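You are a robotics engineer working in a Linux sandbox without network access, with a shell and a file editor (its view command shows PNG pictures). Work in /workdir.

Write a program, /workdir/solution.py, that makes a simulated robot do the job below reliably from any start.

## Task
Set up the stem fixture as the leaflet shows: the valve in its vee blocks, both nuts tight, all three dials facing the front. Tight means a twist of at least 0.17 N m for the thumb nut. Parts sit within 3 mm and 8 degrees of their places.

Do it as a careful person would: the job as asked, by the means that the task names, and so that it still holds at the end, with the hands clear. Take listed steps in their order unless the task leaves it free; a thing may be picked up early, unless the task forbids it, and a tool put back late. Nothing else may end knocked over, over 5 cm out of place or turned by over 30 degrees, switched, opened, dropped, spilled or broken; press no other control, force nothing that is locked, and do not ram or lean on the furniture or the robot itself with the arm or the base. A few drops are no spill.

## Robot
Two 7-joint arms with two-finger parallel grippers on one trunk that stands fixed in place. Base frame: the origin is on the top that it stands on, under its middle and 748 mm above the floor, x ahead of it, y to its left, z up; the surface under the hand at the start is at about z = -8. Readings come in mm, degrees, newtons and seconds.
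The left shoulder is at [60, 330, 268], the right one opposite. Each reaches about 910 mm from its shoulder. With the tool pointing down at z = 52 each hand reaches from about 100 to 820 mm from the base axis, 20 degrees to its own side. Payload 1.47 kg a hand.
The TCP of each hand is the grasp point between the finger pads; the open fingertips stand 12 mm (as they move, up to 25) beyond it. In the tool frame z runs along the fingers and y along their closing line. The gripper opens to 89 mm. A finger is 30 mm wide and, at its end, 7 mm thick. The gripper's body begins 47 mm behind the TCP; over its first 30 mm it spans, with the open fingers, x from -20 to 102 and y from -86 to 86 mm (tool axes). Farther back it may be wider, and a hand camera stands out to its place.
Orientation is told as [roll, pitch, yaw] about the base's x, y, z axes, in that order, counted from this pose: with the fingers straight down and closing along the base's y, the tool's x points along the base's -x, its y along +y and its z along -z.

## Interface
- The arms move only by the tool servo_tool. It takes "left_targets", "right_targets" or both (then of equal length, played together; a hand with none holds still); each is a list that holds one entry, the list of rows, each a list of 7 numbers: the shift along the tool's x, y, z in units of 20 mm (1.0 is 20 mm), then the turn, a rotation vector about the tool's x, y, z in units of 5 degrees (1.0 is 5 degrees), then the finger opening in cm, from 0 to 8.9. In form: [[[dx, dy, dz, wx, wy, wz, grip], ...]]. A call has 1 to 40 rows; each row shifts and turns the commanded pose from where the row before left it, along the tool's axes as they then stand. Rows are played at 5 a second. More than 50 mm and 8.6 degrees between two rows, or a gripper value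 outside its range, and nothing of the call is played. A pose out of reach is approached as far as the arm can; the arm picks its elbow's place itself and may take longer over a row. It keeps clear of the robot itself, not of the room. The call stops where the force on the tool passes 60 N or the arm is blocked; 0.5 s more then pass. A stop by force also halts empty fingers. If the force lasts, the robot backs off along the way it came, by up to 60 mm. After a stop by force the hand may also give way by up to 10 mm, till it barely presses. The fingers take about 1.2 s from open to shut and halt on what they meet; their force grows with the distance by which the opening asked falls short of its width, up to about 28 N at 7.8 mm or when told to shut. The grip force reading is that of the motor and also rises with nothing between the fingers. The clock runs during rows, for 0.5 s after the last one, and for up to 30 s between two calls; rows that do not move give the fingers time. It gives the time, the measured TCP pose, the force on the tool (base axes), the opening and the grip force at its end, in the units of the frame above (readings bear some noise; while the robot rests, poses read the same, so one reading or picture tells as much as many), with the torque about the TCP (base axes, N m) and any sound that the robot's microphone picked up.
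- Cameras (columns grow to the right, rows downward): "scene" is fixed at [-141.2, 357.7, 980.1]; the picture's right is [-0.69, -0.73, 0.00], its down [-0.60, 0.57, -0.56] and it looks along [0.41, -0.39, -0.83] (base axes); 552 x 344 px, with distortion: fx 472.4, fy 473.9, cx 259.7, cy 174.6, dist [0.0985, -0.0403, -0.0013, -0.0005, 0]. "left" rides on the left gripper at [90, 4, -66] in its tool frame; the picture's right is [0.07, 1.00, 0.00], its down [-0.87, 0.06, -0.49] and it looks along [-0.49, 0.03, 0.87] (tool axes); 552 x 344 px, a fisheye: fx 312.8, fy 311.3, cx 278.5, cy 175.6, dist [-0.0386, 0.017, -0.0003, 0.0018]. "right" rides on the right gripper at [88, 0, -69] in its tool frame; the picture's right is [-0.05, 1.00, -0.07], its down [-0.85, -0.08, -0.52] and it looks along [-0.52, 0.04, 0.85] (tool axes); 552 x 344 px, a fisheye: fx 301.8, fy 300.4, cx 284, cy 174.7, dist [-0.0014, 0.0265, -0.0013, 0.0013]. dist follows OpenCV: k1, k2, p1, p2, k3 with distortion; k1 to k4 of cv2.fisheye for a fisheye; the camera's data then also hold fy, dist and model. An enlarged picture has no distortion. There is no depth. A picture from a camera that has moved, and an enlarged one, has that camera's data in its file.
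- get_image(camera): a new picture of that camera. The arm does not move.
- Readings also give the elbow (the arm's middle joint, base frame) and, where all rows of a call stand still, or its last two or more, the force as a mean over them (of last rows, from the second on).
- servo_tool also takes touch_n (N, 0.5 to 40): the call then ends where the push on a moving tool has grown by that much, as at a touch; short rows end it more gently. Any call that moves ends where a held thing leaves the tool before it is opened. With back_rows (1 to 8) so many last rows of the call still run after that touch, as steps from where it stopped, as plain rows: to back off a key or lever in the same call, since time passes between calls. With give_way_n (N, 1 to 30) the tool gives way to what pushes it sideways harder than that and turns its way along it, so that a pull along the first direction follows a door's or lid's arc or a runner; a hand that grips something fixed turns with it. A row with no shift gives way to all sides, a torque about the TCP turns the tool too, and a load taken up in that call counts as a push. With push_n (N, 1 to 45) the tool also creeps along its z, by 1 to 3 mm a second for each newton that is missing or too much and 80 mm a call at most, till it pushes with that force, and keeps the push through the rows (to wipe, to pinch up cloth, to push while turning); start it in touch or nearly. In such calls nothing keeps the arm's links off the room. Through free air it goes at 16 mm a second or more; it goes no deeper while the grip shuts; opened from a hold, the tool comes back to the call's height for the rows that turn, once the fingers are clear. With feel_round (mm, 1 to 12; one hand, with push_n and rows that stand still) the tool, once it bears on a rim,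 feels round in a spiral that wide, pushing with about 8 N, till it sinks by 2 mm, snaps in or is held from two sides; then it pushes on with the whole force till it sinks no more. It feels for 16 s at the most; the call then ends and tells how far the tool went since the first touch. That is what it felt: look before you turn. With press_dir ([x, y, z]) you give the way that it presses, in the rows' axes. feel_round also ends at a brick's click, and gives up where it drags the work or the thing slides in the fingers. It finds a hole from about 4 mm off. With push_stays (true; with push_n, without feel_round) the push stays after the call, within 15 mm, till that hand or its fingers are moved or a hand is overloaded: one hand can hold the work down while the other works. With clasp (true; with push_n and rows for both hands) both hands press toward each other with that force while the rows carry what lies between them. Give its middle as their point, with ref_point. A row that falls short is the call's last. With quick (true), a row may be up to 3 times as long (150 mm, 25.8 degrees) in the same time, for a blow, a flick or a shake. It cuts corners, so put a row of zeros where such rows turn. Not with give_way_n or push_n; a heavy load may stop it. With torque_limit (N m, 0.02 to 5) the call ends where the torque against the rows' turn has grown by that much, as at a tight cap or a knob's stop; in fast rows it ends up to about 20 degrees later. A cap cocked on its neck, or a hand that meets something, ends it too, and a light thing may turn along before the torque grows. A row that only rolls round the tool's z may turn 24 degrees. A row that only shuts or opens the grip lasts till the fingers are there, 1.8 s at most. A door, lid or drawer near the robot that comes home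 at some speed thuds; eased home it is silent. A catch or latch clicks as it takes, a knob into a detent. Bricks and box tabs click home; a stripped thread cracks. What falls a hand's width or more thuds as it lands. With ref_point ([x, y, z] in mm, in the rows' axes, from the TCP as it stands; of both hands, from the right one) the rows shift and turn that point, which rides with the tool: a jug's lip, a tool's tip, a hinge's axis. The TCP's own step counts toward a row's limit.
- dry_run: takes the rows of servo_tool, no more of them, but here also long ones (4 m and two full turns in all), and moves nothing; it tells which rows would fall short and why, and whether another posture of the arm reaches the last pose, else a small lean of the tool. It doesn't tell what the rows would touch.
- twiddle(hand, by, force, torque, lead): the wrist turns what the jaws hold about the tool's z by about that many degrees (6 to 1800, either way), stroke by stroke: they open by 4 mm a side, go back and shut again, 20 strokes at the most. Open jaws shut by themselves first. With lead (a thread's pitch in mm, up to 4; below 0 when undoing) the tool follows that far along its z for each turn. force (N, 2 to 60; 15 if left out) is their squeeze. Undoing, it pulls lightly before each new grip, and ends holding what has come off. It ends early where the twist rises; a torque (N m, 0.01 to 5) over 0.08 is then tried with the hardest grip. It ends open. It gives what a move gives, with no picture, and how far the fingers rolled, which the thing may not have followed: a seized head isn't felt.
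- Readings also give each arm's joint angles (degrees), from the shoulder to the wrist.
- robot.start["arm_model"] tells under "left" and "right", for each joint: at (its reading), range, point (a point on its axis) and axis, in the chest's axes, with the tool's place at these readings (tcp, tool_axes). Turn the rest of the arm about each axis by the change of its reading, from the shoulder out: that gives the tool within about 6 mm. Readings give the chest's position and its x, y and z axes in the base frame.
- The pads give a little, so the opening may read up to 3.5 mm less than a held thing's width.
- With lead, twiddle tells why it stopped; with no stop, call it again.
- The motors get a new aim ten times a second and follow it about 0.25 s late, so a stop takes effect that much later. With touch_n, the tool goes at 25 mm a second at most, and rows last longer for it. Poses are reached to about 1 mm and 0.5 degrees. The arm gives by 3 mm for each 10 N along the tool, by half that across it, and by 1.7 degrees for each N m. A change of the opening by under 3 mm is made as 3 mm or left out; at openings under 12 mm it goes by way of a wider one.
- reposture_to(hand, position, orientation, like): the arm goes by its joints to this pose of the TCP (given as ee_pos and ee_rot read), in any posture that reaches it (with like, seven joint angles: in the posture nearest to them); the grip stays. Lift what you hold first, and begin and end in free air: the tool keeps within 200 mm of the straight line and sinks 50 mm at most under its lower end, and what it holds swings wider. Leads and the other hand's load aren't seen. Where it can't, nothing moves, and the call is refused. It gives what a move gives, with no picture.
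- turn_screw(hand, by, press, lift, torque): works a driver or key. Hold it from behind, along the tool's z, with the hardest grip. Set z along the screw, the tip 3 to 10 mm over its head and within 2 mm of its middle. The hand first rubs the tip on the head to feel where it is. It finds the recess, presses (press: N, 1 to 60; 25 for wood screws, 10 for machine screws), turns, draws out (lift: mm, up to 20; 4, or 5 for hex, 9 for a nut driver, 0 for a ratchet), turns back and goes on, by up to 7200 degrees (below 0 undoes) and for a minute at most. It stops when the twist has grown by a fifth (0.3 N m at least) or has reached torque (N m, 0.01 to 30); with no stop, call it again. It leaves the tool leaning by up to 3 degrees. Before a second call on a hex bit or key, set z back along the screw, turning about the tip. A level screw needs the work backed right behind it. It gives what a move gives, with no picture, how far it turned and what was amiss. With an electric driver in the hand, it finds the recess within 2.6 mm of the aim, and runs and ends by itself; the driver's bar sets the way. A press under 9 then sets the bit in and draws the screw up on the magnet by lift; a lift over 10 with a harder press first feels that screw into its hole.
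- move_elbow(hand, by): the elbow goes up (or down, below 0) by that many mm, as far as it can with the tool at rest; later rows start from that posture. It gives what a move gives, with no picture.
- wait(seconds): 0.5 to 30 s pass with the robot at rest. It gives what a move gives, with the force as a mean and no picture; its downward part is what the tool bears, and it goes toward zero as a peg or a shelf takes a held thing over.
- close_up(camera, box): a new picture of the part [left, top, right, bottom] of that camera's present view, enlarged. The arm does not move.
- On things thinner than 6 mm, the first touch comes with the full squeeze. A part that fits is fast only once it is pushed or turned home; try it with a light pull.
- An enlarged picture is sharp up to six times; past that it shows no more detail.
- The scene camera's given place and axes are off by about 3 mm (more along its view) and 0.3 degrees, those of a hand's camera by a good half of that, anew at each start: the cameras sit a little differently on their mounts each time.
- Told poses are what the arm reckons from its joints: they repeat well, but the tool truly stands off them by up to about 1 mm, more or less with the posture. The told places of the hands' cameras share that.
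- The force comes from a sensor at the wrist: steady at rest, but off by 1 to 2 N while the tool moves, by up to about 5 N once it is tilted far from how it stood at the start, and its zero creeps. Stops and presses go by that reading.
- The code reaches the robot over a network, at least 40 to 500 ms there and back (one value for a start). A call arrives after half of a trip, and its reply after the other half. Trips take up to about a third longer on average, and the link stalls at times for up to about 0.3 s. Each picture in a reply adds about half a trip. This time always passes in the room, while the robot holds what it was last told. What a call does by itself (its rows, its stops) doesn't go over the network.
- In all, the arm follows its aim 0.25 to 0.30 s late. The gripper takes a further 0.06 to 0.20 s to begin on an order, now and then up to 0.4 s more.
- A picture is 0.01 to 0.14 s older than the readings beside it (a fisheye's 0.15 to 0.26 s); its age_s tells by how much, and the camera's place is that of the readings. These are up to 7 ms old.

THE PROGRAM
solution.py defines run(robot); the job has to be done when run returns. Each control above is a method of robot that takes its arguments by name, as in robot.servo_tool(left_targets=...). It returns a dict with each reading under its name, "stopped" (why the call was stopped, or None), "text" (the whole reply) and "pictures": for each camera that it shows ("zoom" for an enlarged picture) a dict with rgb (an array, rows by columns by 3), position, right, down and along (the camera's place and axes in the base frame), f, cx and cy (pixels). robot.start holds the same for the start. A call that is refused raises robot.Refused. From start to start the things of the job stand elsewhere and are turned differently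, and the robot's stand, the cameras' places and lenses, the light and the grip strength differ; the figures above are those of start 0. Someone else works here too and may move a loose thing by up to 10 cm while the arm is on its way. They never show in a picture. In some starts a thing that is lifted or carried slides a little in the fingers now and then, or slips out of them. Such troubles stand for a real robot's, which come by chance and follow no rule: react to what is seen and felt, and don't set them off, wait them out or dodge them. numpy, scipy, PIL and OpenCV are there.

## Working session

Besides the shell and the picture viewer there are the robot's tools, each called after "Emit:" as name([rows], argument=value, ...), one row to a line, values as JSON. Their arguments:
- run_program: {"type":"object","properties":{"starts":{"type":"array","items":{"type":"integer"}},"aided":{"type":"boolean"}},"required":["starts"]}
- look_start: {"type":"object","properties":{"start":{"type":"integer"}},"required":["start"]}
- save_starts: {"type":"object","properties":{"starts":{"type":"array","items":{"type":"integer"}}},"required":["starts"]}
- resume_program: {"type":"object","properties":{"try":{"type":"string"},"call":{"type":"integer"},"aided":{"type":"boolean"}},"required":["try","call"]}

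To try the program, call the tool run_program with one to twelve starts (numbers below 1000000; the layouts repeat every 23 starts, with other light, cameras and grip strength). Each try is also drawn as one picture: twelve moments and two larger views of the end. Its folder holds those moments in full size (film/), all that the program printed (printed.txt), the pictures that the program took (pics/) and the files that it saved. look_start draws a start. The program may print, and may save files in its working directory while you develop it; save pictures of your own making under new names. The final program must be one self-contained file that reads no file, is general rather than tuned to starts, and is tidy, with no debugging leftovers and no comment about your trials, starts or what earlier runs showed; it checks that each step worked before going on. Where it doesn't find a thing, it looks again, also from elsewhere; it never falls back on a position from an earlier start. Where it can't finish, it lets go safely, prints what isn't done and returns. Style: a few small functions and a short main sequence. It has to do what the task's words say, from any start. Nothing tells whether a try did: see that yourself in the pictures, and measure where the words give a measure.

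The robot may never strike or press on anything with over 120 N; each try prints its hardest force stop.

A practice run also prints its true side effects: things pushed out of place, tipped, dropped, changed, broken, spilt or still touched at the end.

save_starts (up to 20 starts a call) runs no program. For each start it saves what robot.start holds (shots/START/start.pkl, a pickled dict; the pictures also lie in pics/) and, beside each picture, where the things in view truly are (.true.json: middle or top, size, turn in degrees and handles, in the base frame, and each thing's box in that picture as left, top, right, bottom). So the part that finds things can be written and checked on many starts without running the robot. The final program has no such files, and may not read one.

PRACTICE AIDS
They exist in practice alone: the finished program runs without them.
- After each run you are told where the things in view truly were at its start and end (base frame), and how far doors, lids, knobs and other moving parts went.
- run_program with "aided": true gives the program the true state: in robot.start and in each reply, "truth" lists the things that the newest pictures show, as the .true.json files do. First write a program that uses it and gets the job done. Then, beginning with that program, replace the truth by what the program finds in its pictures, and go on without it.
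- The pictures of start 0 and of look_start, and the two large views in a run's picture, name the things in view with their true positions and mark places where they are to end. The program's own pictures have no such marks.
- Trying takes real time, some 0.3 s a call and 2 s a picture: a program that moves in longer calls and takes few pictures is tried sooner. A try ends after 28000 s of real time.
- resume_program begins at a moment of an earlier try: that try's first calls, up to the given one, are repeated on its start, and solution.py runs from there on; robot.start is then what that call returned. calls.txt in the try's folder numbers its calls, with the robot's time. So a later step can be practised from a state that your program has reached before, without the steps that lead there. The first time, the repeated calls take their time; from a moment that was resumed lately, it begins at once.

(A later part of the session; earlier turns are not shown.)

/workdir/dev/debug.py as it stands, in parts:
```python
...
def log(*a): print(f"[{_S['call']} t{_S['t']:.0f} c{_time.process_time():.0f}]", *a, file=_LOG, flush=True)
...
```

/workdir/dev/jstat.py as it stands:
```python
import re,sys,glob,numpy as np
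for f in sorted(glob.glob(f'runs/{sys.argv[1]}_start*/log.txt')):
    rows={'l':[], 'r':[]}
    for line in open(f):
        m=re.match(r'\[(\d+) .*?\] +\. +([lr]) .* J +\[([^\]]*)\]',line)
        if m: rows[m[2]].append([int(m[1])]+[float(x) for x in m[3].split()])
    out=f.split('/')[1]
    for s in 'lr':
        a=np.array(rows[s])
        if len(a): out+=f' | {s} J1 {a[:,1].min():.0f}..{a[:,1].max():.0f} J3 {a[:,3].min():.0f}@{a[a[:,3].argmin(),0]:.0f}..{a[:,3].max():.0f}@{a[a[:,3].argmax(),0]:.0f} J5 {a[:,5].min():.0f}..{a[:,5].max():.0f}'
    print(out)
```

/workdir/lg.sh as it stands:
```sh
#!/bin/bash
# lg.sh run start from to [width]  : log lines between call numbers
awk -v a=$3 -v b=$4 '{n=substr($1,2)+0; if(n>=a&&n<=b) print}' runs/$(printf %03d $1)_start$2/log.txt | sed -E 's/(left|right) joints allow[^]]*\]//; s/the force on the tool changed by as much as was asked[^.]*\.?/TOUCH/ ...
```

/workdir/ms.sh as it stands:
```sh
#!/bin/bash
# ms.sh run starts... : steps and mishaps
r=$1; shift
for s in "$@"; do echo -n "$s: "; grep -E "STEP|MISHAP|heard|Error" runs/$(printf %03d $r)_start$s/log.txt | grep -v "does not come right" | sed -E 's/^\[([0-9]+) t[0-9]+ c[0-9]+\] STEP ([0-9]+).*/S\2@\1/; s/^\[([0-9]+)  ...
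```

Emit:
run_program(starts=[57,26,40,41,42,44,45,55,46,47,50,51], aided=true)

```text
start 57: the program ran to its end; ended at 2197 s after 1102 calls; force stops 0; side effects: none; picture: runs/024_start57/film.png
truly, at the start (base frame, mm): vee block middle [485.0, -132.0, 13.0], turned -24.0 degrees; end stop middle [243.0, -145.0, 16.0], turned 146.0 degrees; spacer pillar middle [476.0, 58.0, 22.0], turned -149.0 degrees; vee block middle [350.0, -47.0, 13.0], turned 5.0 degrees; end stop middle [357.0, -103.0, 16.0], turned -13.0 degrees; spacer pillar middle [570.0, 30.0, 22.0], turned 145.0 degrees; gauge bridge middle [289.0, 150.0, 3.0], turned -17.0 degrees; setting valve middle [885.0, -76.0, 24.0], turned -17.0 degrees; gauge bush middle [711.0, 40.0, 6.0], turned -160.0 degrees; dial gauge middle [611.0, -133.0, 6.0], turned -125.0 degrees; gauge bush middle [870.0, -208.0, 6.0], turned -74.0 degrees; dial gauge middle [901.0, 154.0, 6.0], turned 102.0 degrees; gauge bush middle [696.0, -148.0, 6.0], turned -3.0 degrees; dial gauge middle [671.0, 50.0, 6.0], turned -164.0 degrees; thumb nut middle [293.0, 41.0, 4.0], turned -145.0 degrees; thumb nut middle [219.0, -47.0, 4.0], turned 7.0 degrees
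truly, at the end (base frame, mm): vee block middle [536.0, -34.0, 31.0], turned -3.0 degrees; end stop middle [501.0, -32.0, 34.0], turned 112.0 degrees; spacer pillar middle [476.0, -30.0, 40.0], turned 172.0 degrees; vee block middle [621.0, -39.0, 31.0], turned -3.0 degrees; end stop middle [645.0, -41.0, 34.0], turned -62.0 degrees; spacer pillar middle [682.0, -43.0, 40.0], turned 141.0 degrees; gauge bridge middle [579.0, -37.0, 70.0], turned -4.0 degrees; setting valve middle [573.0, -36.0, 43.0], turned -93.0 degrees; gauge bush middle [711.0, 40.0, 6.0], turned -160.0 degrees; dial gauge middle [611.0, -133.0, 6.0], turned -125.0 degrees; gauge bush middle [870.0, -208.0, 6.0], turned -74.0 degrees; dial gauge middle [901.0, 154.0, 6.0], turned 102.0 degrees; gauge bush middle [696.0, -148.0, 6.0], turned -3.0 degrees; dial gauge middle [671.0, 50.0, 6.0], turned -164.0 degrees; thumb nut middle [475.0, -30.0, 83.0], turned -158.0 degrees; thumb nut middle [665.0, -56.0, 25.0], turned 76.0 degrees
CUT too many mishaps
cpu 309 wall 2173 pics 244 MB 282

start 26: the program ran to its end; ended at 3006 s after 1406 calls; force stops 0; side effects: none; picture: runs/024_start26/film.png
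truly, at the start (base frame, mm): vee block middle [179.0, 154.0, 15.0], turned -107.0 degrees; end stop middle [194.0, 266.0, 18.0], turned -97.0 degrees; spacer pillar middle [287.0, 404.0, 24.0], turned 50.0 degrees; vee block middle [471.0, 165.0, 15.0], turned -71.0 degrees; end stop middle [454.0, 234.0, 18.0], turned 8.0 degrees; spacer pillar middle [109.0, 55.0, 24.0], turned -9.0 degrees; gauge bridge middle [494.0, 320.0, 5.0], turned -178.0 degrees; setting valve middle [289.0, -276.0, 27.0], turned -178.0 degrees; gauge bush middle [404.0, -270.0, 16.0], turned 96.0 degrees; dial gauge middle [277.0, -136.0, 8.0], turned 138.0 degrees; gauge bush middle [513.0, -285.0, 8.0], turned -6.0 degrees; dial gauge middle [472.0, -96.0, 8.0], turned 57.0 degrees; gauge bush middle [280.0, -444.0, 8.0], turned 86.0 degrees; dial gauge middle [139.0, -289.0, 13.0], turned -82.0 degrees; thumb nut middle [220.0, 298.0, 6.0], turned -81.0 degrees; thumb nut middle [358.0, 426.0, 6.0], turned 152.0 degrees
truly, at the end (base frame, mm): vee block middle [312.0, -12.0, 34.0], turned -92.0 degrees; end stop middle [311.0, -37.0, 37.0], turned -160.0 degrees; spacer pillar middle [317.0, 136.0, 43.0], turned -87.0 degrees; vee block middle [315.0, 74.0, 34.0], turned -92.0 degrees; end stop middle [316.0, 109.0, 37.0], turned -52.0 degrees; spacer pillar middle [311.0, -74.0, 43.0], turned -99.0 degrees; gauge bridge middle [313.0, 30.0, 73.0], turned 88.0 degrees; gauge bush middle [312.0, -13.0, 78.0], turned 164.0 degrees; dial gauge middle [314.0, 74.0, 93.0], turned -92.0 degrees; dial gauge middle [313.0, 30.0, 93.0], turned -92.0 degrees; dial gauge middle [139.0, -289.0, 13.0], turned -82.0 degrees; thumb nut middle [310.0, -74.0, 86.0], turned -149.0 degrees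; thumb nut middle [317.0, 135.0, 86.0], turned 86.0 degrees; gauge board middle [364.0, -282.0, 23.0], turned -94.0 degrees
CUT time
cpu 1175 wall 3716 pics 202 MB 290

start 40: the program ran to its end; ended at 1657 s after 737 calls; force stops 0; side effects: none; picture: runs/024_start40/film.png
truly, at the start (base frame, mm): vee block middle [238.0, 187.0, 11.0], turned -43.0 degrees; end stop middle [155.0, 435.0, 14.0], turned -36.0 degrees; spacer pillar middle [166.0, 125.0, 20.0], turned 48.0 degrees; vee block middle [330.0, 213.0, 11.0], turned -92.0 degrees; end stop middle [195.0, -64.0, 14.0], turned -85.0 degrees; spacer pillar middle [153.0, 45.0, 20.0], turned -1.0 degrees; gauge bridge middle [437.0, 273.0, 0.0], turned -82.0 degrees; setting valve middle [330.0, -214.0, 23.0], turned -112.0 degrees; gauge bush middle [370.0, -200.0, 12.0], turned 97.0 degrees; dial gauge middle [183.0, -113.0, 4.0], turned -36.0 degrees; gauge bush middle [480.0, -52.0, 4.0], turned 45.0 degrees; dial gauge middle [368.0, -336.0, 5.0], turned -47.0 degrees; gauge bush middle [443.0, -396.0, 4.0], turned -16.0 degrees; dial gauge middle [235.0, -106.0, 4.0], turned 152.0 degrees; thumb nut middle [269.0, 437.0, 2.0], turned -78.0 degrees; thumb nut middle [411.0, 459.0, 2.0], turned -59.0 degrees
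truly, at the end (base frame, mm): vee block middle [317.0, 5.0, 30.0], turned -86.0 degrees; end stop middle [319.0, -20.0, 32.0], turned -164.0 degrees; spacer pillar middle [322.0, -57.0, 39.0], turned 52.0 degrees; vee block middle [310.0, 92.0, 30.0], turned 94.0 degrees; end stop middle [308.0, 128.0, 32.0], turned -126.0 degrees; spacer pillar middle [306.0, 153.0, 39.0], turned 20.0 degrees; gauge bridge middle [314.0, 49.0, 70.0], turned -86.0 degrees; setting valve middle [313.0, 54.0, 42.0], turned -161.0 degrees; gauge bush middle [311.0, 92.0, 74.0], turned 74.0 degrees; dial gauge middle [310.0, 92.0, 89.0], turned -86.0 degrees; gauge bush middle [314.0, 48.0, 74.0], turned 66.0 degrees; dial gauge middle [314.0, 48.0, 89.0], turned -86.0 degrees; gauge bush middle [317.0, 5.0, 74.0], turned 79.0 degrees; dial gauge middle [317.0, 5.0, 89.0], turned -85.0 degrees; thumb nut middle [322.0, -57.0, 82.0], turned 79.0 degrees; thumb nut middle [306.0, 154.0, 82.0], turned 115.0 degrees
cpu 149 wall 1767 pics 125 MB 280

start 41: the program ran to its end; ended at 1663 s after 687 calls; force stops 0; side effects: none; picture: runs/024_start41/film.png
truly, at the start (base frame, mm): vee block middle [140.0, -36.0, 11.0], turned 168.0 degrees; end stop middle [247.0, -159.0, 14.0], turned -85.0 degrees; spacer pillar middle [474.0, -105.0, 20.0], turned -141.0 degrees; vee block middle [263.0, -2.0, 11.0], turned -115.0 degrees; end stop middle [330.0, 278.0, 14.0], turned -47.0 degrees; spacer pillar middle [162.0, -87.0, 20.0], turned 92.0 degrees; gauge bridge middle [449.0, 44.0, 1.0], turned 90.0 degrees; setting valve middle [264.0, -475.0, 23.0], turned -113.0 degrees; gauge bush middle [345.0, -544.0, 12.0], turned 42.0 degrees; dial gauge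 middle [427.0, -291.0, 4.0], turned -173.0 degrees; gauge bush middle [291.0, -518.0, 12.0], turned 27.0 degrees; dial gauge middle [226.0, -378.0, 4.0], turned -37.0 degrees; gauge bush middle [390.0, -635.0, 5.0], turned -132.0 degrees; dial gauge middle [334.0, -379.0, 12.0], turned -171.0 degrees; thumb nut middle [318.0, 135.0, 2.0], turned -112.0 degrees; thumb nut middle [221.0, 243.0, 2.0], turned -82.0 degrees
truly, at the end (base frame, mm): vee block middle [308.0, -121.0, 30.0], turned 89.0 degrees; end stop middle [307.0, -232.0, 33.0], turned 6.0 degrees; spacer pillar middle [309.0, -60.0, 39.0], turned -112.0 degrees; vee block middle [307.0, -207.0, 30.0], turned -91.0 degrees; end stop middle [309.0, -86.0, 33.0], turned -106.0 degrees; spacer pillar middle [307.0, -269.0, 39.0], turned -102.0 degrees; gauge bridge middle [308.0, -163.0, 69.0], turned 89.0 degrees; setting valve middle [308.0, -158.0, 42.0], turned -1.0 degrees; gauge bush middle [309.0, -164.0, 74.0], turned 102.0 degrees; dial gauge middle [308.0, -164.0, 88.0], turned -91.0 degrees; gauge bush middle [308.0, -206.0, 74.0], turned 123.0 degrees; dial gauge middle [309.0, -121.0, 88.0], turned -91.0 degrees; gauge bush middle [309.0, -120.0, 74.0], turned -13.0 degrees; dial gauge middle [307.0, -206.0, 88.0], turned -91.0 degrees; thumb nut middle [310.0, -60.0, 82.0], turned 78.0 degrees; thumb nut middle [307.0, -268.0, 82.0], turned -161.0 degrees
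cpu 125 wall 1590 pics 112 MB 195

start 42: the program ran to its end; ended at 1746 s after 885 calls; force stops 0; side effects: none; picture: runs/024_start42/film.png
truly, at the start (base frame, mm): vee block middle [269.0, 354.0, 15.0], turned -98.0 degrees; end stop middle [410.0, 457.0, 18.0], turned -147.0 degrees; spacer pillar middle [254.0, 265.0, 25.0], turned 51.0 degrees; vee block middle [474.0, 306.0, 15.0], turned -104.0 degrees; end stop middle [407.0, 382.0, 18.0], turned 90.0 degrees; spacer pillar middle [690.0, 506.0, 25.0], turned 35.0 degrees; gauge bridge middle [449.0, 131.0, 5.0], turned -148.0 degrees; setting valve middle [83.0, -68.0, 28.0], turned -152.0 degrees; gauge bush middle [315.0, -69.0, 8.0], turned -125.0 degrees; dial gauge middle [279.0, -39.0, 8.0], turned -6.0 degrees; gauge bush middle [362.0, 10.0, 8.0], turned -52.0 degrees; dial gauge middle [128.0, 57.0, 13.0], turned -62.0 degrees; gauge bush middle [309.0, -254.0, 8.0], turned 174.0 degrees; dial gauge middle [74.0, 108.0, 8.0], turned -154.0 degrees; thumb nut middle [548.0, 316.0, 6.0], turned -162.0 degrees; thumb nut middle [643.0, 396.0, 6.0], turned -168.0 degrees
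truly, at the end (base frame, mm): vee block middle [272.0, 117.0, 35.0], turned -130.0 degrees; end stop middle [255.0, 97.0, 38.0], turned 68.0 degrees; spacer pillar middle [230.0, 68.0, 44.0], turned -48.0 degrees; vee block middle [330.0, 187.0, 35.0], turned 50.0 degrees; end stop middle [354.0, 216.0, 38.0], turned 124.0 degrees; spacer pillar middle [372.0, 236.0, 44.0], turned 72.0 degrees; gauge bridge middle [301.0, 152.0, 77.0], turned -130.0 degrees; setting valve middle [305.0, 157.0, 48.0], turned -40.0 degrees; gauge bush middle [273.0, 117.0, 82.0], turned -95.0 degrees; dial gauge middle [302.0, 152.0, 97.0], turned -130.0 degrees; gauge bush middle [302.0, 151.0, 82.0], turned -39.0 degrees; dial gauge middle [272.0, 118.0, 97.0], turned -130.0 degrees; gauge bush middle [331.0, 186.0, 82.0], turned -115.0 degrees; dial gauge middle [330.0, 187.0, 97.0], turned -130.0 degrees; thumb nut middle [372.0, 236.0, 90.0], turned 99.0 degrees; thumb nut middle [230.0, 68.0, 90.0], turned 49.0 degrees
cpu 146 wall 1806 pics 120 MB 286

start 44: the program ran to its end; ended at 3003 s after 1516 calls; force stops 0; side effects: none; picture: runs/024_start44/film.png
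truly, at the start (base frame, mm): vee block middle [266.0, 134.0, 11.0], turned -141.0 degrees; end stop middle [409.0, 69.0, 14.0], turned 42.0 degrees; spacer pillar middle [364.0, 182.0, 21.0], turned 101.0 degrees; vee block middle [452.0, -31.0, 11.0], turned -148.0 degrees; end stop middle [190.0, -80.0, 14.0], turned -53.0 degrees; spacer pillar middle [316.0, 64.0, 21.0], turned 169.0 degrees; gauge bridge middle [615.0, 149.0, 1.0], turned 127.0 degrees; setting valve middle [250.0, -444.0, 23.0], turned -111.0 degrees; gauge bush middle [421.0, -155.0, 5.0], turned -140.0 degrees; dial gauge middle [297.0, -62.0, 23.0], turned -131.0 degrees; gauge bush middle [224.0, -170.0, 5.0], turned -44.0 degrees; dial gauge middle [310.0, -409.0, 13.0], turned 138.0 degrees; gauge bush middle [308.0, -249.0, 5.0], turned -7.0 degrees; dial gauge middle [436.0, -598.0, 4.0], turned -60.0 degrees; thumb nut middle [413.0, 210.0, 2.0], turned -60.0 degrees; thumb nut middle [410.0, 311.0, 2.0], turned 68.0 degrees
truly, at the end (base frame, mm): vee block middle [322.0, -148.0, 31.0], turned 87.0 degrees; end stop middle [321.0, -173.0, 33.0], turned -18.0 degrees; spacer pillar middle [331.0, 4.0, 40.0], turned 38.0 degrees; vee block middle [327.0, -60.0, 31.0], turned -93.0 degrees; end stop middle [329.0, -22.0, 33.0], turned -54.0 degrees; spacer pillar middle [320.0, -211.0, 40.0], turned 152.0 degrees; gauge bridge middle [325.0, -103.0, 71.0], turned 87.0 degrees; setting valve middle [325.0, -99.0, 43.0], turned -3.0 degrees; gauge bush middle [325.0, -103.0, 76.0], turned -129.0 degrees; dial gauge middle [160.0, 59.0, 4.0], turned -60.0 degrees; gauge bush middle [327.0, -58.0, 76.0], turned 13.0 degrees; dial gauge middle [310.0, -409.0, 13.0], turned 138.0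 degrees; gauge bush middle [308.0, -249.0, 5.0], turned -7.0 degrees; dial gauge middle [436.0, -598.0, 4.0], turned -60.0 degrees; thumb nut middle [320.0, -211.0, 84.0], turned 24.0 degrees; thumb nut middle [330.0, 4.0, 84.0], turned 148.0 degrees
CUT time
cpu 366 wall 2702 pics 360 MB 305

start 45: the program ran to its end; ended at 2231 s after 1101 calls; force stops 0; side effects: none; picture: runs/024_start45/film.png
truly, at the start (base frame, mm): vee block middle [367.0, 111.0, 9.0], turned 90.0 degrees; end stop middle [392.0, -67.0, 12.0], turned -92.0 degrees; spacer pillar middle [65.0, -41.0, 18.0], turned -18.0 degrees; vee block middle [263.0, 16.0, 9.0], turned -129.0 degrees; end stop middle [198.0, 200.0, 12.0], turned 72.0 degrees; spacer pillar middle [395.0, -227.0, 18.0], turned 48.0 degrees; gauge bridge middle [424.0, 88.0, -1.0], turned -84.0 degrees; setting valve middle [312.0, -441.0, 21.0], turned -105.0 degrees; gauge bush middle [347.0, -464.0, 10.0], turned 151.0 degrees; dial gauge middle [447.0, -271.0, 2.0], turned -95.0 degrees; gauge bush middle [440.0, -595.0, 3.0], turned 105.0 degrees; dial gauge middle [414.0, -526.0, 10.0], turned -118.0 degrees; gauge bush middle [344.0, -408.0, 10.0], turned 94.0 degrees; dial gauge middle [242.0, -440.0, 2.0], turned -72.0 degrees; thumb nut middle [160.0, 234.0, 0.0], turned -62.0 degrees; thumb nut middle [327.0, 267.0, 0.0], turned 69.0 degrees
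truly, at the end (base frame, mm): vee block middle [315.0, -128.0, 28.0], turned 93.0 degrees; end stop middle [313.0, -92.0, 31.0], turned -30.0 degrees; spacer pillar middle [322.0, -276.0, 37.0], turned 43.0 degrees; vee block middle [319.0, -215.0, 28.0], turned -87.0 degrees; end stop middle [320.0, -240.0, 31.0], turned 29.0 degrees; spacer pillar middle [312.0, -66.0, 37.0], turned -10.0 degrees; gauge bridge middle [318.0, -172.0, 67.0], turned -87.0 degrees; setting valve middle [316.0, -165.0, 40.0], turned -93.0 degrees; gauge bush middle [316.0, -129.0, 72.0], turned 169.0 degrees; dial gauge middle [316.0, -129.0, 87.0], turned -87.0 degrees; gauge bush middle [320.0, -214.0, 72.0], turned 177.0 degrees; dial gauge middle [318.0, -171.0, 87.0], turned -87.0 degrees; gauge bush middle [318.0, -171.0, 72.0], turned 141.0 degrees; dial gauge middle [319.0, -215.0, 87.0], turned -88.0 degrees; thumb nut middle [322.0, -276.0, 80.0], turned -49.0 degrees; thumb nut middle [312.0, -67.0, 80.0], turned -58.0 degrees
cpu 281 wall 2238 pics 208 MB 337

start 55: the program ran to its end; ended at 1877 s after 942 calls; force stops 0; side effects: none; picture: runs/024_start55/film.png
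truly, at the start (base frame, mm): vee block middle [503.0, 372.0, 13.0], turned -132.0 degrees; end stop middle [380.0, 403.0, 16.0], turned -168.0 degrees; spacer pillar middle [314.0, 241.0, 22.0], turned -80.0 degrees; vee block middle [432.0, 341.0, 13.0], turned -149.0 degrees; end stop middle [267.0, 263.0, 16.0], turned -164.0 degrees; spacer pillar middle [346.0, 322.0, 22.0], turned 49.0 degrees; gauge bridge middle [498.0, 154.0, 2.0], turned 64.0 degrees; setting valve middle [92.0, -41.0, 25.0], turned -161.0 degrees; gauge bush middle [215.0, -59.0, 14.0], turned 115.0 degrees; dial gauge middle [77.0, -220.0, 6.0], turned 110.0 degrees; gauge bush middle [95.0, 167.0, 6.0], turned -121.0 degrees; dial gauge middle [101.0, 95.0, 6.0], turned -165.0 degrees; gauge bush middle [249.0, -231.0, 6.0], turned -28.0 degrees; dial gauge middle [224.0, 117.0, 25.0], turned 51.0 degrees; thumb nut middle [529.0, 420.0, 4.0], turned -93.0 degrees; thumb nut middle [572.0, 486.0, 4.0], turned -148.0 degrees
truly, at the end (base frame, mm): vee block middle [285.0, 116.0, 33.0], turned 47.0 degrees; end stop middle [371.0, 211.0, 36.0], turned -151.0 degrees; spacer pillar middle [241.0, 68.0, 42.0], turned -139.0 degrees; vee block middle [346.0, 182.0, 33.0], turned -133.0 degrees; end stop middle [268.0, 97.0, 36.0], turned 109.0 degrees; spacer pillar middle [390.0, 231.0, 42.0], turned 94.0 degrees; gauge bridge middle [315.0, 148.0, 74.0], turned 48.0 degrees; setting valve middle [320.0, 154.0, 45.0], turned -43.0 degrees; gauge bush middle [316.0, 148.0, 79.0], turned 141.0 degrees; dial gauge middle [345.0, 182.0, 94.0], turned -132.0 degrees; gauge bush middle [285.0, 115.0, 80.0], turned -110.0 degrees; dial gauge middle [285.0, 115.0, 95.0], turned -133.0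 degrees; gauge bush middle [345.0, 181.0, 79.0], turned 2.0 degrees; dial gauge middle [316.0, 149.0, 94.0], turned -133.0 degrees; thumb nut middle [241.0, 68.0, 87.0], turned -16.0 degrees; thumb nut middle [390.0, 230.0, 87.0], turned -3.0 degrees
cpu 175 wall 1903 pics 127 MB 302

start 46: the program ran to its end; ended at 1802 s after 816 calls; force stops 0; side effects: none; picture: runs/024_start46/film.png
truly, at the start (base frame, mm): vee block middle [266.0, 415.0, 8.0], turned -97.0 degrees; end stop middle [509.0, 274.0, 11.0], turned -79.0 degrees; spacer pillar middle [273.0, 158.0, 17.0], turned -9.0 degrees; vee block middle [318.0, 98.0, 8.0], turned -71.0 degrees; end stop middle [242.0, 42.0, 11.0], turned 67.0 degrees; spacer pillar middle [189.0, 171.0, 17.0], turned 163.0 degrees; gauge bridge middle [443.0, 99.0, -2.0], turned -74.0 degrees; setting valve middle [291.0, -403.0, 20.0], turned -87.0 degrees; gauge bush middle [484.0, -202.0, 1.0], turned -180.0 degrees; dial gauge middle [402.0, -172.0, 6.0], turned 98.0 degrees; gauge bush middle [306.0, -226.0, 1.0], turned -104.0 degrees; dial gauge middle [212.0, -84.0, 1.0], turned 132.0 degrees; gauge bush middle [251.0, -157.0, 1.0], turned -40.0 degrees; dial gauge middle [328.0, -493.0, 8.0], turned -27.0 degrees; thumb nut middle [223.0, 340.0, -1.0], turned -143.0 degrees; thumb nut middle [284.0, 237.0, -1.0], turned 113.0 degrees
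truly, at the end (base frame, mm): vee block middle [320.0, -99.0, 27.0], turned 92.0 degrees; end stop middle [316.0, 22.0, 30.0], turned -151.0 degrees; spacer pillar middle [315.0, 48.0, 36.0], turned 95.0 degrees; vee block middle [318.0, -13.0, 27.0], turned -88.0 degrees; end stop middle [321.0, -124.0, 30.0], turned 84.0 degrees; spacer pillar middle [322.0, -161.0, 36.0], turned -89.0 degrees; gauge bridge middle [319.0, -56.0, 66.0], turned -88.0 degrees; setting valve middle [319.0, -51.0, 39.0], turned 2.0 degrees; gauge bush middle [318.0, -12.0, 71.0], turned -140.0 degrees; dial gauge middle [319.0, -55.0, 85.0], turned -88.0 degrees; gauge bush middle [319.0, -56.0, 71.0], turned -100.0 degrees; dial gauge middle [318.0, -12.0, 85.0], turned -88.0 degrees; gauge bush middle [321.0, -99.0, 71.0], turned 39.0 degrees; dial gauge middle [320.0, -99.0, 85.0], turned -88.0 degrees; thumb nut middle [322.0, -161.0, 79.0], turned 140.0 degrees; thumb nut middle [315.0, 49.0, 79.0], turned -7.0 degrees
cpu 177 wall 1823 pics 133 MB 313

start 47: the program ran to its end; ended at 1587 s after 743 calls; force stops 0; side effects: none; picture: runs/024_start47/film.png
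truly, at the start (base frame, mm): vee block middle [222.0, 224.0, 6.0], turned -99.0 degrees; end stop middle [375.0, 105.0, 9.0], turned -50.0 degrees; spacer pillar middle [376.0, 55.0, 15.0], turned 29.0 degrees; vee block middle [371.0, 187.0, 6.0], turned -112.0 degrees; end stop middle [398.0, 18.0, 9.0], turned -168.0 degrees; spacer pillar middle [224.0, 74.0, 15.0], turned 131.0 degrees; gauge bridge middle [574.0, 410.0, -4.0], turned 48.0 degrees; setting valve middle [270.0, -281.0, 18.0], turned -173.0 degrees; gauge bush middle [386.0, -83.0, -1.0], turned 149.0 degrees; dial gauge middle [392.0, -60.0, -1.0], turned 38.0 degrees; gauge bush middle [80.0, -158.0, -1.0], turned -54.0 degrees; dial gauge middle [498.0, -282.0, -1.0], turned -180.0 degrees; gauge bush middle [453.0, -104.0, -1.0], turned 78.0 degrees; dial gauge middle [203.0, -138.0, -1.0], turned -112.0 degrees; thumb nut middle [242.0, 399.0, -3.0], turned -122.0 degrees; thumb nut middle [290.0, 335.0, -3.0], turned -57.0 degrees
truly, at the end (base frame, mm): vee block middle [288.0, -26.0, 25.0], turned 85.0 degrees; end stop middle [286.0, -51.0, 28.0], turned -162.0 degrees; spacer pillar middle [283.0, -88.0, 34.0], turned 61.0 degrees; vee block middle [296.0, 59.0, 25.0], turned -95.0 degrees; end stop middle [299.0, 95.0, 28.0], turned 156.0 degrees; spacer pillar middle [301.0, 120.0, 34.0], turned 112.0 degrees; gauge bridge middle [292.0, 16.0, 64.0], turned -95.0 degrees; setting valve middle [292.0, 23.0, 37.0], turned -5.0 degrees; gauge bush middle [296.0, 59.0, 69.0], turned 155.0 degrees; dial gauge middle [296.0, 60.0, 84.0], turned -95.0 degrees; gauge bush middle [289.0, -26.0, 69.0], turned -93.0 degrees; dial gauge middle [288.0, -26.0, 83.0], turned -95.0 degrees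; gauge bush middle [293.0, 17.0, 69.0], turned 91.0 degrees; dial gauge middle [292.0, 17.0, 83.0], turned -96.0 degrees; thumb nut middle [283.0, -88.0, 77.0], turned 38.0 degrees; thumb nut middle [301.0, 121.0, 77.0], turned 153.0 degrees
cpu 127 wall 1654 pics 116 MB 279

start 50: the program ran to its end; ended at 1668 s after 708 calls; force stops 0; side effects: none; picture: runs/024_start50/film.png
truly, at the start (base frame, mm): vee block middle [113.0, 84.0, 6.0], turned -60.0 degrees; end stop middle [153.0, 254.0, 9.0], turned -128.0 degrees; spacer pillar middle [227.0, 325.0, 15.0], turned 32.0 degrees; vee block middle [292.0, 108.0, 6.0], turned -126.0 degrees; end stop middle [417.0, 114.0, 9.0], turned -75.0 degrees; spacer pillar middle [346.0, 78.0, 15.0], turned 74.0 degrees; gauge bridge middle [480.0, 179.0, -4.0], turned 170.0 degrees; setting valve middle [297.0, -419.0, 18.0], turned 7.0 degrees; gauge bush middle [231.0, -240.0, 0.0], turned -120.0 degrees; dial gauge middle [406.0, -230.0, 4.0], turned 29.0 degrees; gauge bush middle [392.0, -54.0, 0.0], turned 148.0 degrees; dial gauge middle [197.0, -400.0, -1.0], turned -5.0 degrees; gauge bush middle [243.0, -104.0, -1.0], turned -100.0 degrees; dial gauge middle [484.0, -164.0, -1.0], turned 153.0 degrees; thumb nut middle [143.0, 171.0, -3.0], turned -77.0 degrees; thumb nut middle [291.0, 275.0, -3.0], turned -49.0 degrees
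truly, at the end (base frame, mm): vee block middle [310.0, -128.0, 25.0], turned -86.0 degrees; end stop middle [311.0, -153.0, 28.0], turned -168.0 degrees; spacer pillar middle [313.0, -190.0, 34.0], turned 21.0 degrees; vee block middle [304.0, -42.0, 25.0], turned -86.0 degrees; end stop middle [302.0, -7.0, 28.0], turned -116.0 degrees; spacer pillar middle [299.0, 20.0, 34.0], turned 115.0 degrees; gauge bridge middle [307.0, -86.0, 65.0], turned 94.0 degrees; setting valve middle [307.0, -80.0, 37.0], turned -74.0 degrees; gauge bush middle [304.0, -43.0, 70.0], turned -59.0 degrees; dial gauge middle [306.0, -85.0, 84.0], turned -86.0 degrees; gauge bush middle [306.0, -85.0, 69.0], turned 154.0 degrees; dial gauge middle [303.0, -44.0, 84.0], turned -86.0 degrees; gauge bush middle [309.0, -128.0, 69.0], turned -174.0 degrees; dial gauge middle [309.0, -128.0, 84.0], turned -86.0 degrees; thumb nut middle [313.0, -190.0, 77.0], turned 11.0 degrees; thumb nut middle [300.0, 20.0, 77.0], turned -37.0 degrees
cpu 164 wall 1678 pics 126 MB 305

start 51: the program ran to its end; ended at 2022 s after 999 calls; force stops 0; side effects: none; picture: runs/024_start51/film.png
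truly, at the start (base frame, mm): vee block middle [163.0, 281.0, 10.0], turned 53.0 degrees; end stop middle [291.0, 474.0, 12.0], turned 170.0 degrees; spacer pillar middle [492.0, 426.0, 19.0], turned 154.0 degrees; vee block middle [411.0, 258.0, 10.0], turned -136.0 degrees; end stop middle [445.0, 145.0, 12.0], turned 88.0 degrees; spacer pillar middle [222.0, 101.0, 19.0], turned 33.0 degrees; gauge bridge middle [487.0, 207.0, -1.0], turned 88.0 degrees; setting valve middle [234.0, -120.0, 21.0], turned -131.0 degrees; gauge bush middle [549.0, -72.0, 3.0], turned 39.0 degrees; dial gauge middle [424.0, 180.0, 7.0], turned 87.0 degrees; gauge bush middle [261.0, 7.0, 3.0], turned 166.0 degrees; dial gauge middle [152.0, 58.0, 3.0], turned -119.0 degrees; gauge bush middle [101.0, 116.0, 3.0], turned -57.0 degrees; dial gauge middle [359.0, -270.0, 10.0], turned -52.0 degrees; thumb nut middle [455.0, 574.0, 1.0], turned -53.0 degrees; thumb nut middle [412.0, 537.0, 1.0], turned 27.0 degrees
truly, at the end (base frame, mm): vee block middle [325.0, 141.0, 28.0], turned -95.0 degrees; end stop middle [337.0, 262.0, 31.0], turned 59.0 degrees; spacer pillar middle [318.0, 80.0, 37.0], turned 29.0 degrees; vee block middle [333.0, 226.0, 28.0], turned 84.0 degrees; end stop middle [322.0, 116.0, 31.0], turned 24.0 degrees; spacer pillar middle [340.0, 287.0, 37.0], turned 27.0 degrees; gauge bridge middle [329.0, 184.0, 67.0], turned 84.0 degrees; setting valve middle [329.0, 189.0, 40.0], turned -6.0 degrees; gauge bush middle [334.0, 227.0, 72.0], turned 1.0 degrees; dial gauge middle [333.0, 227.0, 86.0], turned -96.0 degrees; gauge bush middle [330.0, 185.0, 72.0], turned -144.0 degrees; dial gauge middle [325.0, 142.0, 87.0], turned -96.0 degrees; gauge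 bush middle [325.0, 141.0, 72.0], turned -31.0 degrees; dial gauge middle [330.0, 185.0, 86.0], turned -95.0 degrees; thumb nut middle [339.0, 287.0, 80.0], turned -25.0 degrees; thumb nut middle [318.0, 80.0, 80.0], turned 0.0 degrees
cpu 277 wall 2110 pics 201 MB 269
```

```bash
cd /workdir; ./ms.sh 24 57 26 44 40 41 42 45 55 46 47 50 51; python3 dev/jstat.py 024; cat > press.sh <<'E'
for f in runs/$(printf %03d $1)_start*/log.txt; do x=$(grep -o "^\[[0-9]* \|hardest press of base, trunk or arm so far: [0-9]* N\|leant on[^N]*N" $f | awk '/^\[/{c=$1} /hardest/{if($0!=p){print c, $(NF-1)}; p=$0} /leant/{print c, $0}'); [ -n "$x" ] && echo $f $x; done; true
E
chmod +x press.sh; ./press.sh 24; grep -h "REFUSED" runs/024_*/log.txt | cut -c1-200 | head
```

```text
57: S0@170 S1@192 S2@228 S3@250 S4@284 S5@326 [365 pillar does not sit at its place] [416 pillar does not sit at its place] S6@441 S7@475 S8@507 S9@549 [562 nut has moved] [576 nut is not where it was] [588 nut has moved] [630 nut does not sit at its place] [937 stopped in row 3 (left hand): the arm was blocke] [945 no nut is to be found] [1088 stopped in row 5 (left hand): the arm was blocke] [1102 no nut is to be found] 
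26: S0@205 S1@227 S2@249 S3@271 S4@293 S5@325 S6@349 S7@374 S8@396 S9@434 S10@475 S11@498 S12@520 S13@543 S14@578 S15@724 
44: S0@120 S1@176 [189 fingers did not get hold of the vee block] [198 vee block is not where it was] S2@225 S3@247 S4@270 S5@304 S6@329 S7@353 S8@375 S9@414 S10@456 S11@479 S12@502 [508 bush is not where it was] [577 bush is not where it was] [853 no bush is to be found] [871 bush is not where it was] [1183 no bush is to be found] [1330 no bush is to be found] [1453 no bush is to be found] 
40: S0@157 S1@180 S2@204 S3@227 S4@252 S5@282 S6@305 S7@329 S8@351 S9@397 S10@441 S11@464 S12@487 S13@512 S14@548 S15@632 S13@719 S14@727 
41: S0@113 S1@136 S2@161 S3@185 S4@209 S5@240 S6@264 S7@286 S8@308 [318 nut is not where it was] S9@371 S10@417 S11@440 S12@463 S13@486 S14@523 S15@579 S13@668 S14@676 
42: S0@168 S1@198 S2@221 S3@244 S4@266 S5@308 S6@341 S7@364 S8@386 S9@431 S10@489 S11@512 S12@547 S13@573 S14@621 S15@728 S13@856 S14@866 
45: S0@156 S1@178 S2@202 S3@224 S4@248 S5@283 S6@305 S7@332 S8@354 S9@397 S10@442 S11@464 [477 stopped in row 5 (right hand): the held thing le] [594 bush is not where it was] S12@728 [768 fingers did not get hold of the bush] <781 thud stopped in row > [781 stopped in row 20 (right hand): the held thing l] S13@910 S14@949 S15@1018 S13@1082 S14@1089 
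55: S0@158 S1@242 S2@264 S3@286 S4@308 S5@339 S6@363 S7@386 S8@409 [422 stopped in row 5 (left hand): the held thing lef] [434 nut has moved] [447 fingers did not get hold of the nut] [453 nut is not where it was] S9@496 S10@557 S11@580 S12@622 S13@654 S14@710 S15@806 S13@912 S14@922 
46: S0@120 S1@144 S2@169 S3@191 S4@213 [236 stopped in row 5 (right hand): the held thing le] S5@274 S6@299 S7@326 S8@352 [370 fingers did not get hold of the nut] [380 nut is not where it was] S9@434 S10@489 S11@514 S12@537 [550 stopped in row 5 (right hand): the held thing le] S13@644 S14@679 S15@737 S13@797 S14@804 
47: S0@120 S1@143 [160 fingers did not get hold of the vee block] S2@182 S3@204 S4@226 S5@265 S6@292 S7@322 S8@349 S9@387 S10@433 S11@458 S12@481 S13@504 S14@546 S15@638 S13@725 S14@733 
50: S0@158 S1@180 S2@202 S3@224 S4@246 S5@279 S6@303 S7@328 S8@350 S9@389 S10@430 S11@453 [465 fingers did not get hold of the bush] [477 fingers did not get hold of the bush] S12@502 S13@557 S14@597 S15@653 S13@690 S14@698 
51: S0@224 S1@246 S2@294 S3@318 S4@340 S5@372 S6@399 S7@423 S8@445 S9@493 [624 no nut is to be found] S10@685 S11@708 S12@734 S13@757 S14@794 S15@865 S13@980 S14@988 
024_start26 | l J1 -66..84 J3 -48@429..71@353 J5 -29..84 | r J1 -92..53 J3 -42@99..135@722 J5 -77..63
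024_start40 | l J1 -58..89 J3 -56@390..68@166 J5 -40..44 | r J1 -71..75 J3 -41@91..72@148 J5 -101..96
024_start41 | l J1 -73..69 J3 -40@48..64@380 J5 -38..46 | r J1 -96..52 J3 -38@581..140@316 J5 -48..40
024_start42 | l J1 -59..103 J3 -61@424..58@151 J5 -49..130 | r J1 -8..121 J3 -67@594..52@296 J5 -24..106
024_start44 | l J1 -127..122 J3 -42@690..93@122 J5 -41..68 | r J1 -120..122 J3 -49@274..79@135 J5 -52..53
024_start45 | l J1 -175..89 J3 -72@235..174@952 J5 -70..92 | r J1 -136..94 J3 -121@929..119@972 J5 -37..71
024_start46 | l J1 -175..40 J3 -35@51..160@361 J5 -64..71 | r J1 -77..81 J3 -58@739..61@573 J5 -90..91
024_start47 | l J1 -52..60 J3 -32@48..103@109 J5 -52..88 | r J1 -175..68 J3 -41@92..162@125 J5 -96..56
024_start50 | l J1 -132..90 J3 -74@233..100@581 J5 -169..35 | r J1 -73..73 J3 -42@567..62@142 J5 -59..89
024_start51 | l J1 -96..77 J3 -55@486..76@346 J5 -60..55 | r J1 -59..110 J3 -72@771..72@875 J5 -41..151
024_start55 | l J1 -64..86 J3 -41@582..81@281 J5 -36..77 | r J1 8..176 J3 -144@90..36@152 J5 -31..81
024_start57 | l J1 -13..142 J3 -154@64..47@542 J5 -29..53 | r J1 -162..119 J3 -49@590..174@311 J5 -61..57
runs/024_start57/log.txt [936 leant on something, up to 44 N [936 43 [1087 leant on something, up to 34 N [1088 leant on something, up to 8 N
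```

```bash
cd /workdir && ./lg.sh 24 57 326 441 190 | grep -Ev 'plan_move| err |track|move_elbow|free_spot' | grep -Ev 'refine seat 0.[012]' | head -120
```

```text
[326] pic 70 right [573.3 -36.1 42.7] 89 f 488
[326] refine seat 0.43 shift [0. -1.1 2. ] turn [-0.2 -0.9 0.6]
[326] check_seat [valve(573.3 -36.1 42.7|x-94 z90/176)] -> None
[326] STEP 5 pillar -105.0
[327] . r 11 [452.3 -54.9 331. ] [0 0 -145] F [-0.1 0. 0.4] w 87.5 
[328] . r reposture_to {'position': [452.3, -54.9, 331.0], 'orientation': [0.0, 0.1, -144.8], 'like': [35.0, 0.0, 0.0, 100.0, 0.0, 80.0, 0.0]} [452.5 -55. 331. ] [0 0 -145] F [-0.1 -0.2 0.3]
[331] . r 3 [452.5 -55. 331. ] [0 0 -145] F [-0.2 -0.1 0.5] w 87.5 
[332] . r reposture_to {'position': [452.5, -55.0, 331.0], 'orientation': [0.0, 0.1, -144.9], 'like': [35.0, 0.0, 0.0, 100.0, 0.0, 80.0, 0.0]} [452.5 -55. 330.9] [0 0 -145] F [-0.7 -0.3 0.2]
[334] . r 11 [479. 58.6 90.2] [0 0 -134] F [-0.1 -0.3 -0.1] w 87.5 
[336] pic 71 right [478.8 58.7 21.4] 51 f 824
[336] small pillar True [0.53 (476.6 56.6 21.5|x-2 z0/-38)]
[336] confirm [pillar(476.6 56.5 21.5|x-1 z0/-10) [v71]] -> None
[337] . r 1 [478.9 58.5 90.4] [0 0 -134] F [-0.2 -0.3 0. ] w 27.2 
[338] . r 1 [476.9 56.5 85.1] [0 0 -134] F [-0.3 -0.4 0.3] w 27.2 
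[339] . r 13 {'touch_n': 4} [476.4 57.1 34.3] [0 0 -134] F [-0.2 -0.2 0. ] w 27.2 
[340] . r 1 [476.6 57.1 34.7] [0 0 -134] F [-0.1 -0.3 0.3] w 18.5 
[341] . r 3 [476.1 57.1 54.1] [0 0 -134] F [-0.3 -0.2 -0.2] w 18.5 
[343] . r 11 [475.5 -29.8 147.2] [0 0 176] F [-0.2 -0.3 0.1] w 18.5 
[345] pic 72 right [475.1 -30. 102.7] 70 f 488
[345] refine in_hand 0.46 shift [0. -0.5 1.5] turn [0. 0.2 0. ]
[345] refine in_hand 0.55 shift [1.4 -0.5 2.1] turn [0.1 -2.4 0. ]
[345] refine in_hand 0.35 shift [-1.8 -0.3 1.2] turn [0.1 0.1 0. ]
[345] refine in_hand 0.51 shift [1.1 -0.5 0.2] turn [0.3 2.5 0. ]
[345] refine in_hand 0.50 shift [1.1 -0.5 1.9] turn [-0.3 -4.9 0. ]
[345] refine in_hand 0.60 shift [-1. -0.2 3.3] turn [0.1 -0.2 0. ]
[345] refine in_hand 0.23 shift [-1. -0.3 -0.8] turn [0.4 3.3 -0. ]
[345] refine in_hand 0.32 shift [-1.5 0. 2.9] turn [0. 0. -0.]
[345] refine in_hand 0.29 shift [1.2 -0.5 -0.7] turn [-0.1 -3. -0. ]
[345] refine in_hand 0.32 shift [-0.2 0. 0.9] turn [-0. -1.4 -0. ]
[345] refine in_hand 0.19 shift [0.3 -0.2 0. ] turn [0.4 1.1 -0.1]
[345] refine in_hand 0.28 shift [0.5 -0.6 -0.6] turn [-0.1 -3.7 -0. ]
[345] refine in_hand 0.30 shift [-1.1 -0.3 0.9] turn [-0. -1.4 -0. ]
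[345] refine in_hand 0.52 shift [-1.4 -0.4 0.2] turn [0.6 7.5 0. ]
[345] refine in_hand 0.34 shift [-0.9 -0.2 1. ] turn [0.3 0.4 0.1]
[345] refine in_hand 0.43 shift [-1. -0.3 -1.9] turn [-0.4 -2. -0.1]
[345] refine in_hand 0.41 shift [-2.1 -0.2 -0. ] turn [-0.1 3. -0.1]
[345] refine in_hand 0.38 shift [-2.7 -0.2 1.6] turn [0.9 6.2 0.1]
[345] refine in_hand 0.19 shift [-0.2 -0.4 -0.4] turn [0.4 -2.7 0.2]
[345] in_hand [[3.19 pillar(475.7 -30.2 135.0|x-48 z0/160) right 18.20 (476.6 56.5 34.5|x46 z180/161) (475.2 -29.6 53.2|x-4 z180/3)] v72 (-0.4 0.4 13.2|x45 z180/-90)] -> [(0.1 0.8 12.3|x45 z
[345] drift [1.1 -0.9 0. ] 0.28
[346] . r 1 [476.9 -30.2 147.3] [0 0 176] F [-0.3 -0.3 0.4] w 18.5 
[347] . r 40 {'touch_n': 3.5} [475.8 -29.5 112.5] [0 0 176] F [-0.6 -0.4 0.9] w 18.5 @16 TOUCH
[348] . r 24 {'push_n': 7, 'press_dir': [0.01, 0.0, 1.0]} [475.7 -29.7 53.1] [0 0 176] F [-4.8 -2.3 9.7] w 18.5 
[348] work_home [[3.19 pillar(475.7 -30.2 135.0|x-48 z0/160) right 18.20 (476.6 56.5 34.5|x46 z180/161) (475.2 -29.6 53.2|x-4 z180/3)] (0.1 0.8 12.3|x45 z180/-173) (476.2 -30.2 52.5|x-4 z180
[349] . r 1 [475.8 -30. 53. ] [0 0 176] F [0. -0.1 0.6] w 27.2 
[350] . r 5 [476. -30. 104.5] [0 0 176] F [0.1 -0.2 0. ] w 27.2 
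[351] . r 1 [476.1 -30.1 104. ] [0 0 176] F [0. -0.3 0.2] w 88.0 
[353] pic 73 right [475.2 -29.6 40.2] 51 f 799
[353] refine seat 0.64 shift [1. -0.9 2.1] turn [0.7 3.4 -0.9]
[354] . r 10 [451.4 -55.5 331.4] [0 0 -145] F [-0.1 -0.2 0.1] w 88.0 
[355] . r reposture_to {'position': [451.4, -55.5, 331.4], 'orientation': [-0.1, -0.2, -144.9], 'like': [35.0, 0.0, 0.0, 100.0, 0.0, 80.0, 0.0]} [451.2 -55.4 330.9] [0 0 -145] F [0.1 -0.1 0.
[357] . r 15 [423.2 -86.1 167.7] [-30 -5 136] F [-0.7 -1.5 1. ] w 88.0 
[359] pic 74 right [475.2 -29.6 40.2] 51 f 1179
[359] refine seat 0.58 shift [2.1 -1.2 0.7] turn [0.5 -0.6 -5.2]
[360] . r 15 [452.2 -55.1 331.3] [0 0 -145] F [-0.3 -0.2 0.2] w 88.0 
[361] . r reposture_to {'position': [452.2, -55.1, 331.3], 'orientation': [0.1, 0.0, -144.9], 'like': [35.0, 0.0, 0.0, 100.0, 0.0, 80.0, 0.0]} [452.1 -55.1 331.2] [0 0 -145] F [-0.2 0. 0.2] 
[363] . r 8 [453.4 15.8 179.3] [16 -15 -119] F [-0.1 0.6 0.7] w 88.0 
[365] pic 75 right [475.2 -29.6 40.2] 51 f 1179
[365] refine seat 0.55 shift [2.2 -1.1 -0.7] turn [-1.2 -0.3 -6.5]
[365] refine seat 0.55 shift [2.2 -1.1 -0.7] turn [-1.1 -0.3 -7.1]
[365] refine seat 0.55 shift [2.2 -1.1 -0.7] turn [-1.1 -0.3 -7.6]
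[365] refine seat 0.44 shift [2.2 -1.1 -1.9] turn [0.4 0.6 -2.4]
[365] MISHAP the pillar does not sit at its place
[366] . r 8 [452. -55.2 330.9] [0 0 -145] F [0.1 -0.3 0.5] w 88.0 
[367] . r reposture_to {'position': [452.0, -55.2, 330.9], 'orientation': [0.0, 0.0, -144.8], 'like': [35.0, 0.0, 0.0, 100.0, 0.0, 80.0, 0.0]} [452.1 -55.3 330.4] [0 0 -145] F [-0.2 -0.1 0.2
[369] . r 8 [469.3 -42.6 178.2] [-1 1 -140] F [0. -0.3 0.5] w 88.0 
[371] pic 76 right [477.3 -30.8 39.5] 51 f 1130
[372] . r 8 [452.7 -55.1 331.2] [0 0 -145] F [0. 0.1 0. ] w 88.0 
[373] . r reposture_to {'position': [452.7, -55.1, 331.2], 'orientation': [-0.1, 0.1, -144.6], 'like': [35.0, 0.0, 0.0, 100.0, 0.0, 80.0, 0.0]} [452.7 -55. 331. ] [0 0 -145] F [0.1 0. 0.2] w
[375] . r 8 [426.9 -73.8 162.3] [0 23 -140] F [-0.6 -0.7 0.8] w 88.0 
[377] pic 77 right [477.3 -30.8 39.5] 51 f 1134
[377] small pillar True [0.36 (477.9 -29.7 40.2|x-1 z0/-98)]
[377] small pillar True [0.36 (477.0 -29.1 40.2|x0 z0/127)]
[377] confirm [pillar(478.3 -29.3 42.3|x-57 z1/-152) [v76 v77]] -> None cpu 1.1
[378] . r 8 [451.9 -54.9 331.4] [0 0 -145] F [0.1 0. 0.1] w 88.0 
[379] . r reposture_to {'position': [451.9, -54.9, 331.4], 'orientation': [0.3, 0.0, -145.2], 'like': [35.0, 0.0, 0.0, 100.0, 0.0, 80.0, 0.0]} [452.1 -55.3 331. ] [0 0 -145] F [-0.2 -0.1 0.1
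[382] . r 3 [452.4 -55.6 330.9] [0 0 -145] F [0.1 0. 0.3] w 88.0 
[383] . r reposture_to {'position': [452.4, -55.6, 330.9], 'orientation': [-0.1, -0.2, -145.3], 'like': [35.0, 0.0, 0.0, 100.0, 0.0, 80.0, 0.0]} [452.2 -55.3 330.8] [0 0 -145] F [0. 0. 0.4] 
[385] . r 9 [473.8 -30.7 136. ] [0 1 -178] F [0.2 -0.4 0.6] w 88.0 
[387] pic 78 right [478.3 -29.3 42.3] 51 f 939
[387] confirm [pillar(477.4 -30.3 41.8|x-57 z1/50) [v76 v77 v78]] -> None cpu 1.4
[388] . r 1 [473.3 -30.3 135.8] [0 1 -178] F [0. -0.4 0.3] w 27.2 
[389] . r 1 [473.1 -29.7 131. ] [0 0 -178] F [0.2 -0.3 0.6] w 27.2 
[390] . r 20 {'touch_n': 4} [471.9 -30.6 54.8] [0 0 -178] F [0.1 -0.2 0.5] w 27.2 
[391] . r 1 [472. -30.6 54.6] [1 0 -178] F [-0.1 -0.1 0.6] w 18.5 
[392] . r 3 [471.9 -30.4 74.9] [0 0 -178] F [0.2 -0.3 0.1] w 18.5 
[394] . r 6 [469.8 -31.1 146.7] [0 0 -169] F [0. -0.3 0.3] w 18.5 
[396] pic 79 right [475.2 -29.8 102.6] 70 f 472
[396] refine in_hand 0.62 shift [1. -0.4 1. ] turn [0.2 0.1 -0. ]
[396] in_hand [[5.62 pillar(475.5 -30.6 134.4|x-49 z0/-10) right 18.20 (472.5 -30.4 54.8|x3 z179/-130) (470.3 -30.6 53.2|x11 z180/3)] v79 (5.5 -0.2 12.8|x60 z180/76)] -> [(5.7 0.4 12.5|x60 z
[396] drift [1.2 -0.3 0. ] 0.17
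[397] . r 1 [471.3 -30.5 146.8] [0 0 -168] F [0. -0.3 0.2] w 18.5 
[398] . r 40 {'touch_n': 3.5} [471.6 -31.1 54.7] [0 0 -168] F [-0.1 -0.5 1.2] w 18.5 @39 TOUCH
[399] . r 24 {'push_n': 7, 'press_dir': [0.0, -0.01, 1.0]} [472.1 -30.9 54.6] [0 0 -169] F [-1.8 0. 6.7] w 18.5 
[400] . r 24 {'push_n': 7, 'press_dir': [-0.0, -0.0, 1.0]} [472.1 -30.8 54.5] [0 0 -169] F [-2.7 -1.5 7.1] w 18.5 
[401] . r 3 {'push_n': 10, 'feel_round': 3, 'press_dir': [-0.0, -0.0, 1.0]} [470.9 -32.1 53.5] [0 4 -168] F [-0.8 0.9 1.2] w 18.5 the right tool went since the first touch: [-1.6, -1.2, -0.9
[401] work_home [[5.62 pillar(475.5 -30.6 134.4|x-49 z0/-10) right 18.20 (472.5 -30.4 54.8|x3 z179/-130) (470.3 -30.6 53.2|x11 z180/3)] (5.7 0.4 12.5|x60 z180/74) (470.7 -30.8 52.6|x11 z180/
[402] . r 1 [470.9 -32.1 53.4] [0 4 -168] F [-0.1 -0.4 0.6] w 27.2 
[403] . r 5 [470.4 -31.9 109. ] [0 4 -168] F [-0.3 -0.4 0.3] w 27.2 
[404] . r 1 [470.3 -32.6 108.3] [0 4 -168] F [-0.4 -0.4 0.3] w 87.5 
[406] pic 80 right [475.2 -29.6 40.2] 51 f 817
[406] refine seat 0.64 shift [1.4 -1.6 3.1] turn [-0.3 3. 1.9]
[407] . r 10 [452.4 -56. 330.9] [0 0 -145] F [0. -0.3 0. ] w 87.5 
[408] . r reposture_to {'position': [452.4, -56.0, 330.9], 'orientation': [0.0, 0.0, -145.2], 'like': [35.0, 0.0, 0.0, 100.0, 0.0, 80.0, 0.0]} [451.9 -56.2 330.6] [0 0 -145] F [0. -0.2 0.5] 
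[410] . r 15 [424.5 -86.5 167.9] [-30 -4 136] F [-1. -1.8 1. ] w 87.5 
[412] pic 81 right [475.2 -29.6 40.2] 51 f 1192
[412] refine seat 0.52 shift [2.2 -1.8 0.2] turn [0.9 -0.9 -0.7]
[414] . r 19 [453.6 16.3 180.8] [16 -15 -119] F [-0.3 0.2 0.3] w 87.5 
[416] pic 82 right [475.2 -29.6 40.2] 51 f 1188
[416] refine seat 0.51 shift [2.4 -1.6 -0.6] turn [-0. -0.3 1.2]
[416] refine seat 0.52 shift [2.4 -1.6 -0.7] turn [-0.2 -0.3 0.8]
[416] refine seat 0.52 shift [2.3 -1.6 -0.7] turn [0. -0.2 -9.7]
[416] refine seat 0.42 shift [2.3 -1.6 -0.9] turn [-0.2 0.7 -0.6]
[416] MISHAP the pillar does not sit at its place
[420] . r 12 [477.2 -31.7 137.4] [0 0 -179] F [0. -0.4 0.7] w 87.5 
[422] pic 83 right [477.5 -31.2 39.5] 51 f 971
[422] small pillar False [0.34 (475.6 -31.4 25.8|x25 z91/178)]
[422] confirm [pillar(476.5 -31.9 39.5|x-58 z0/-180) [v83]] -> None
[423] . r 1 [477.2 -31.4 137.6] [0 0 -179] F [0. -0.7 0.5] w 27.2 
[424] . r 1 [476.1 -32. 132.3] [0 0 -179] F [-0.3 -0.3 0.6] w 27.2 
```

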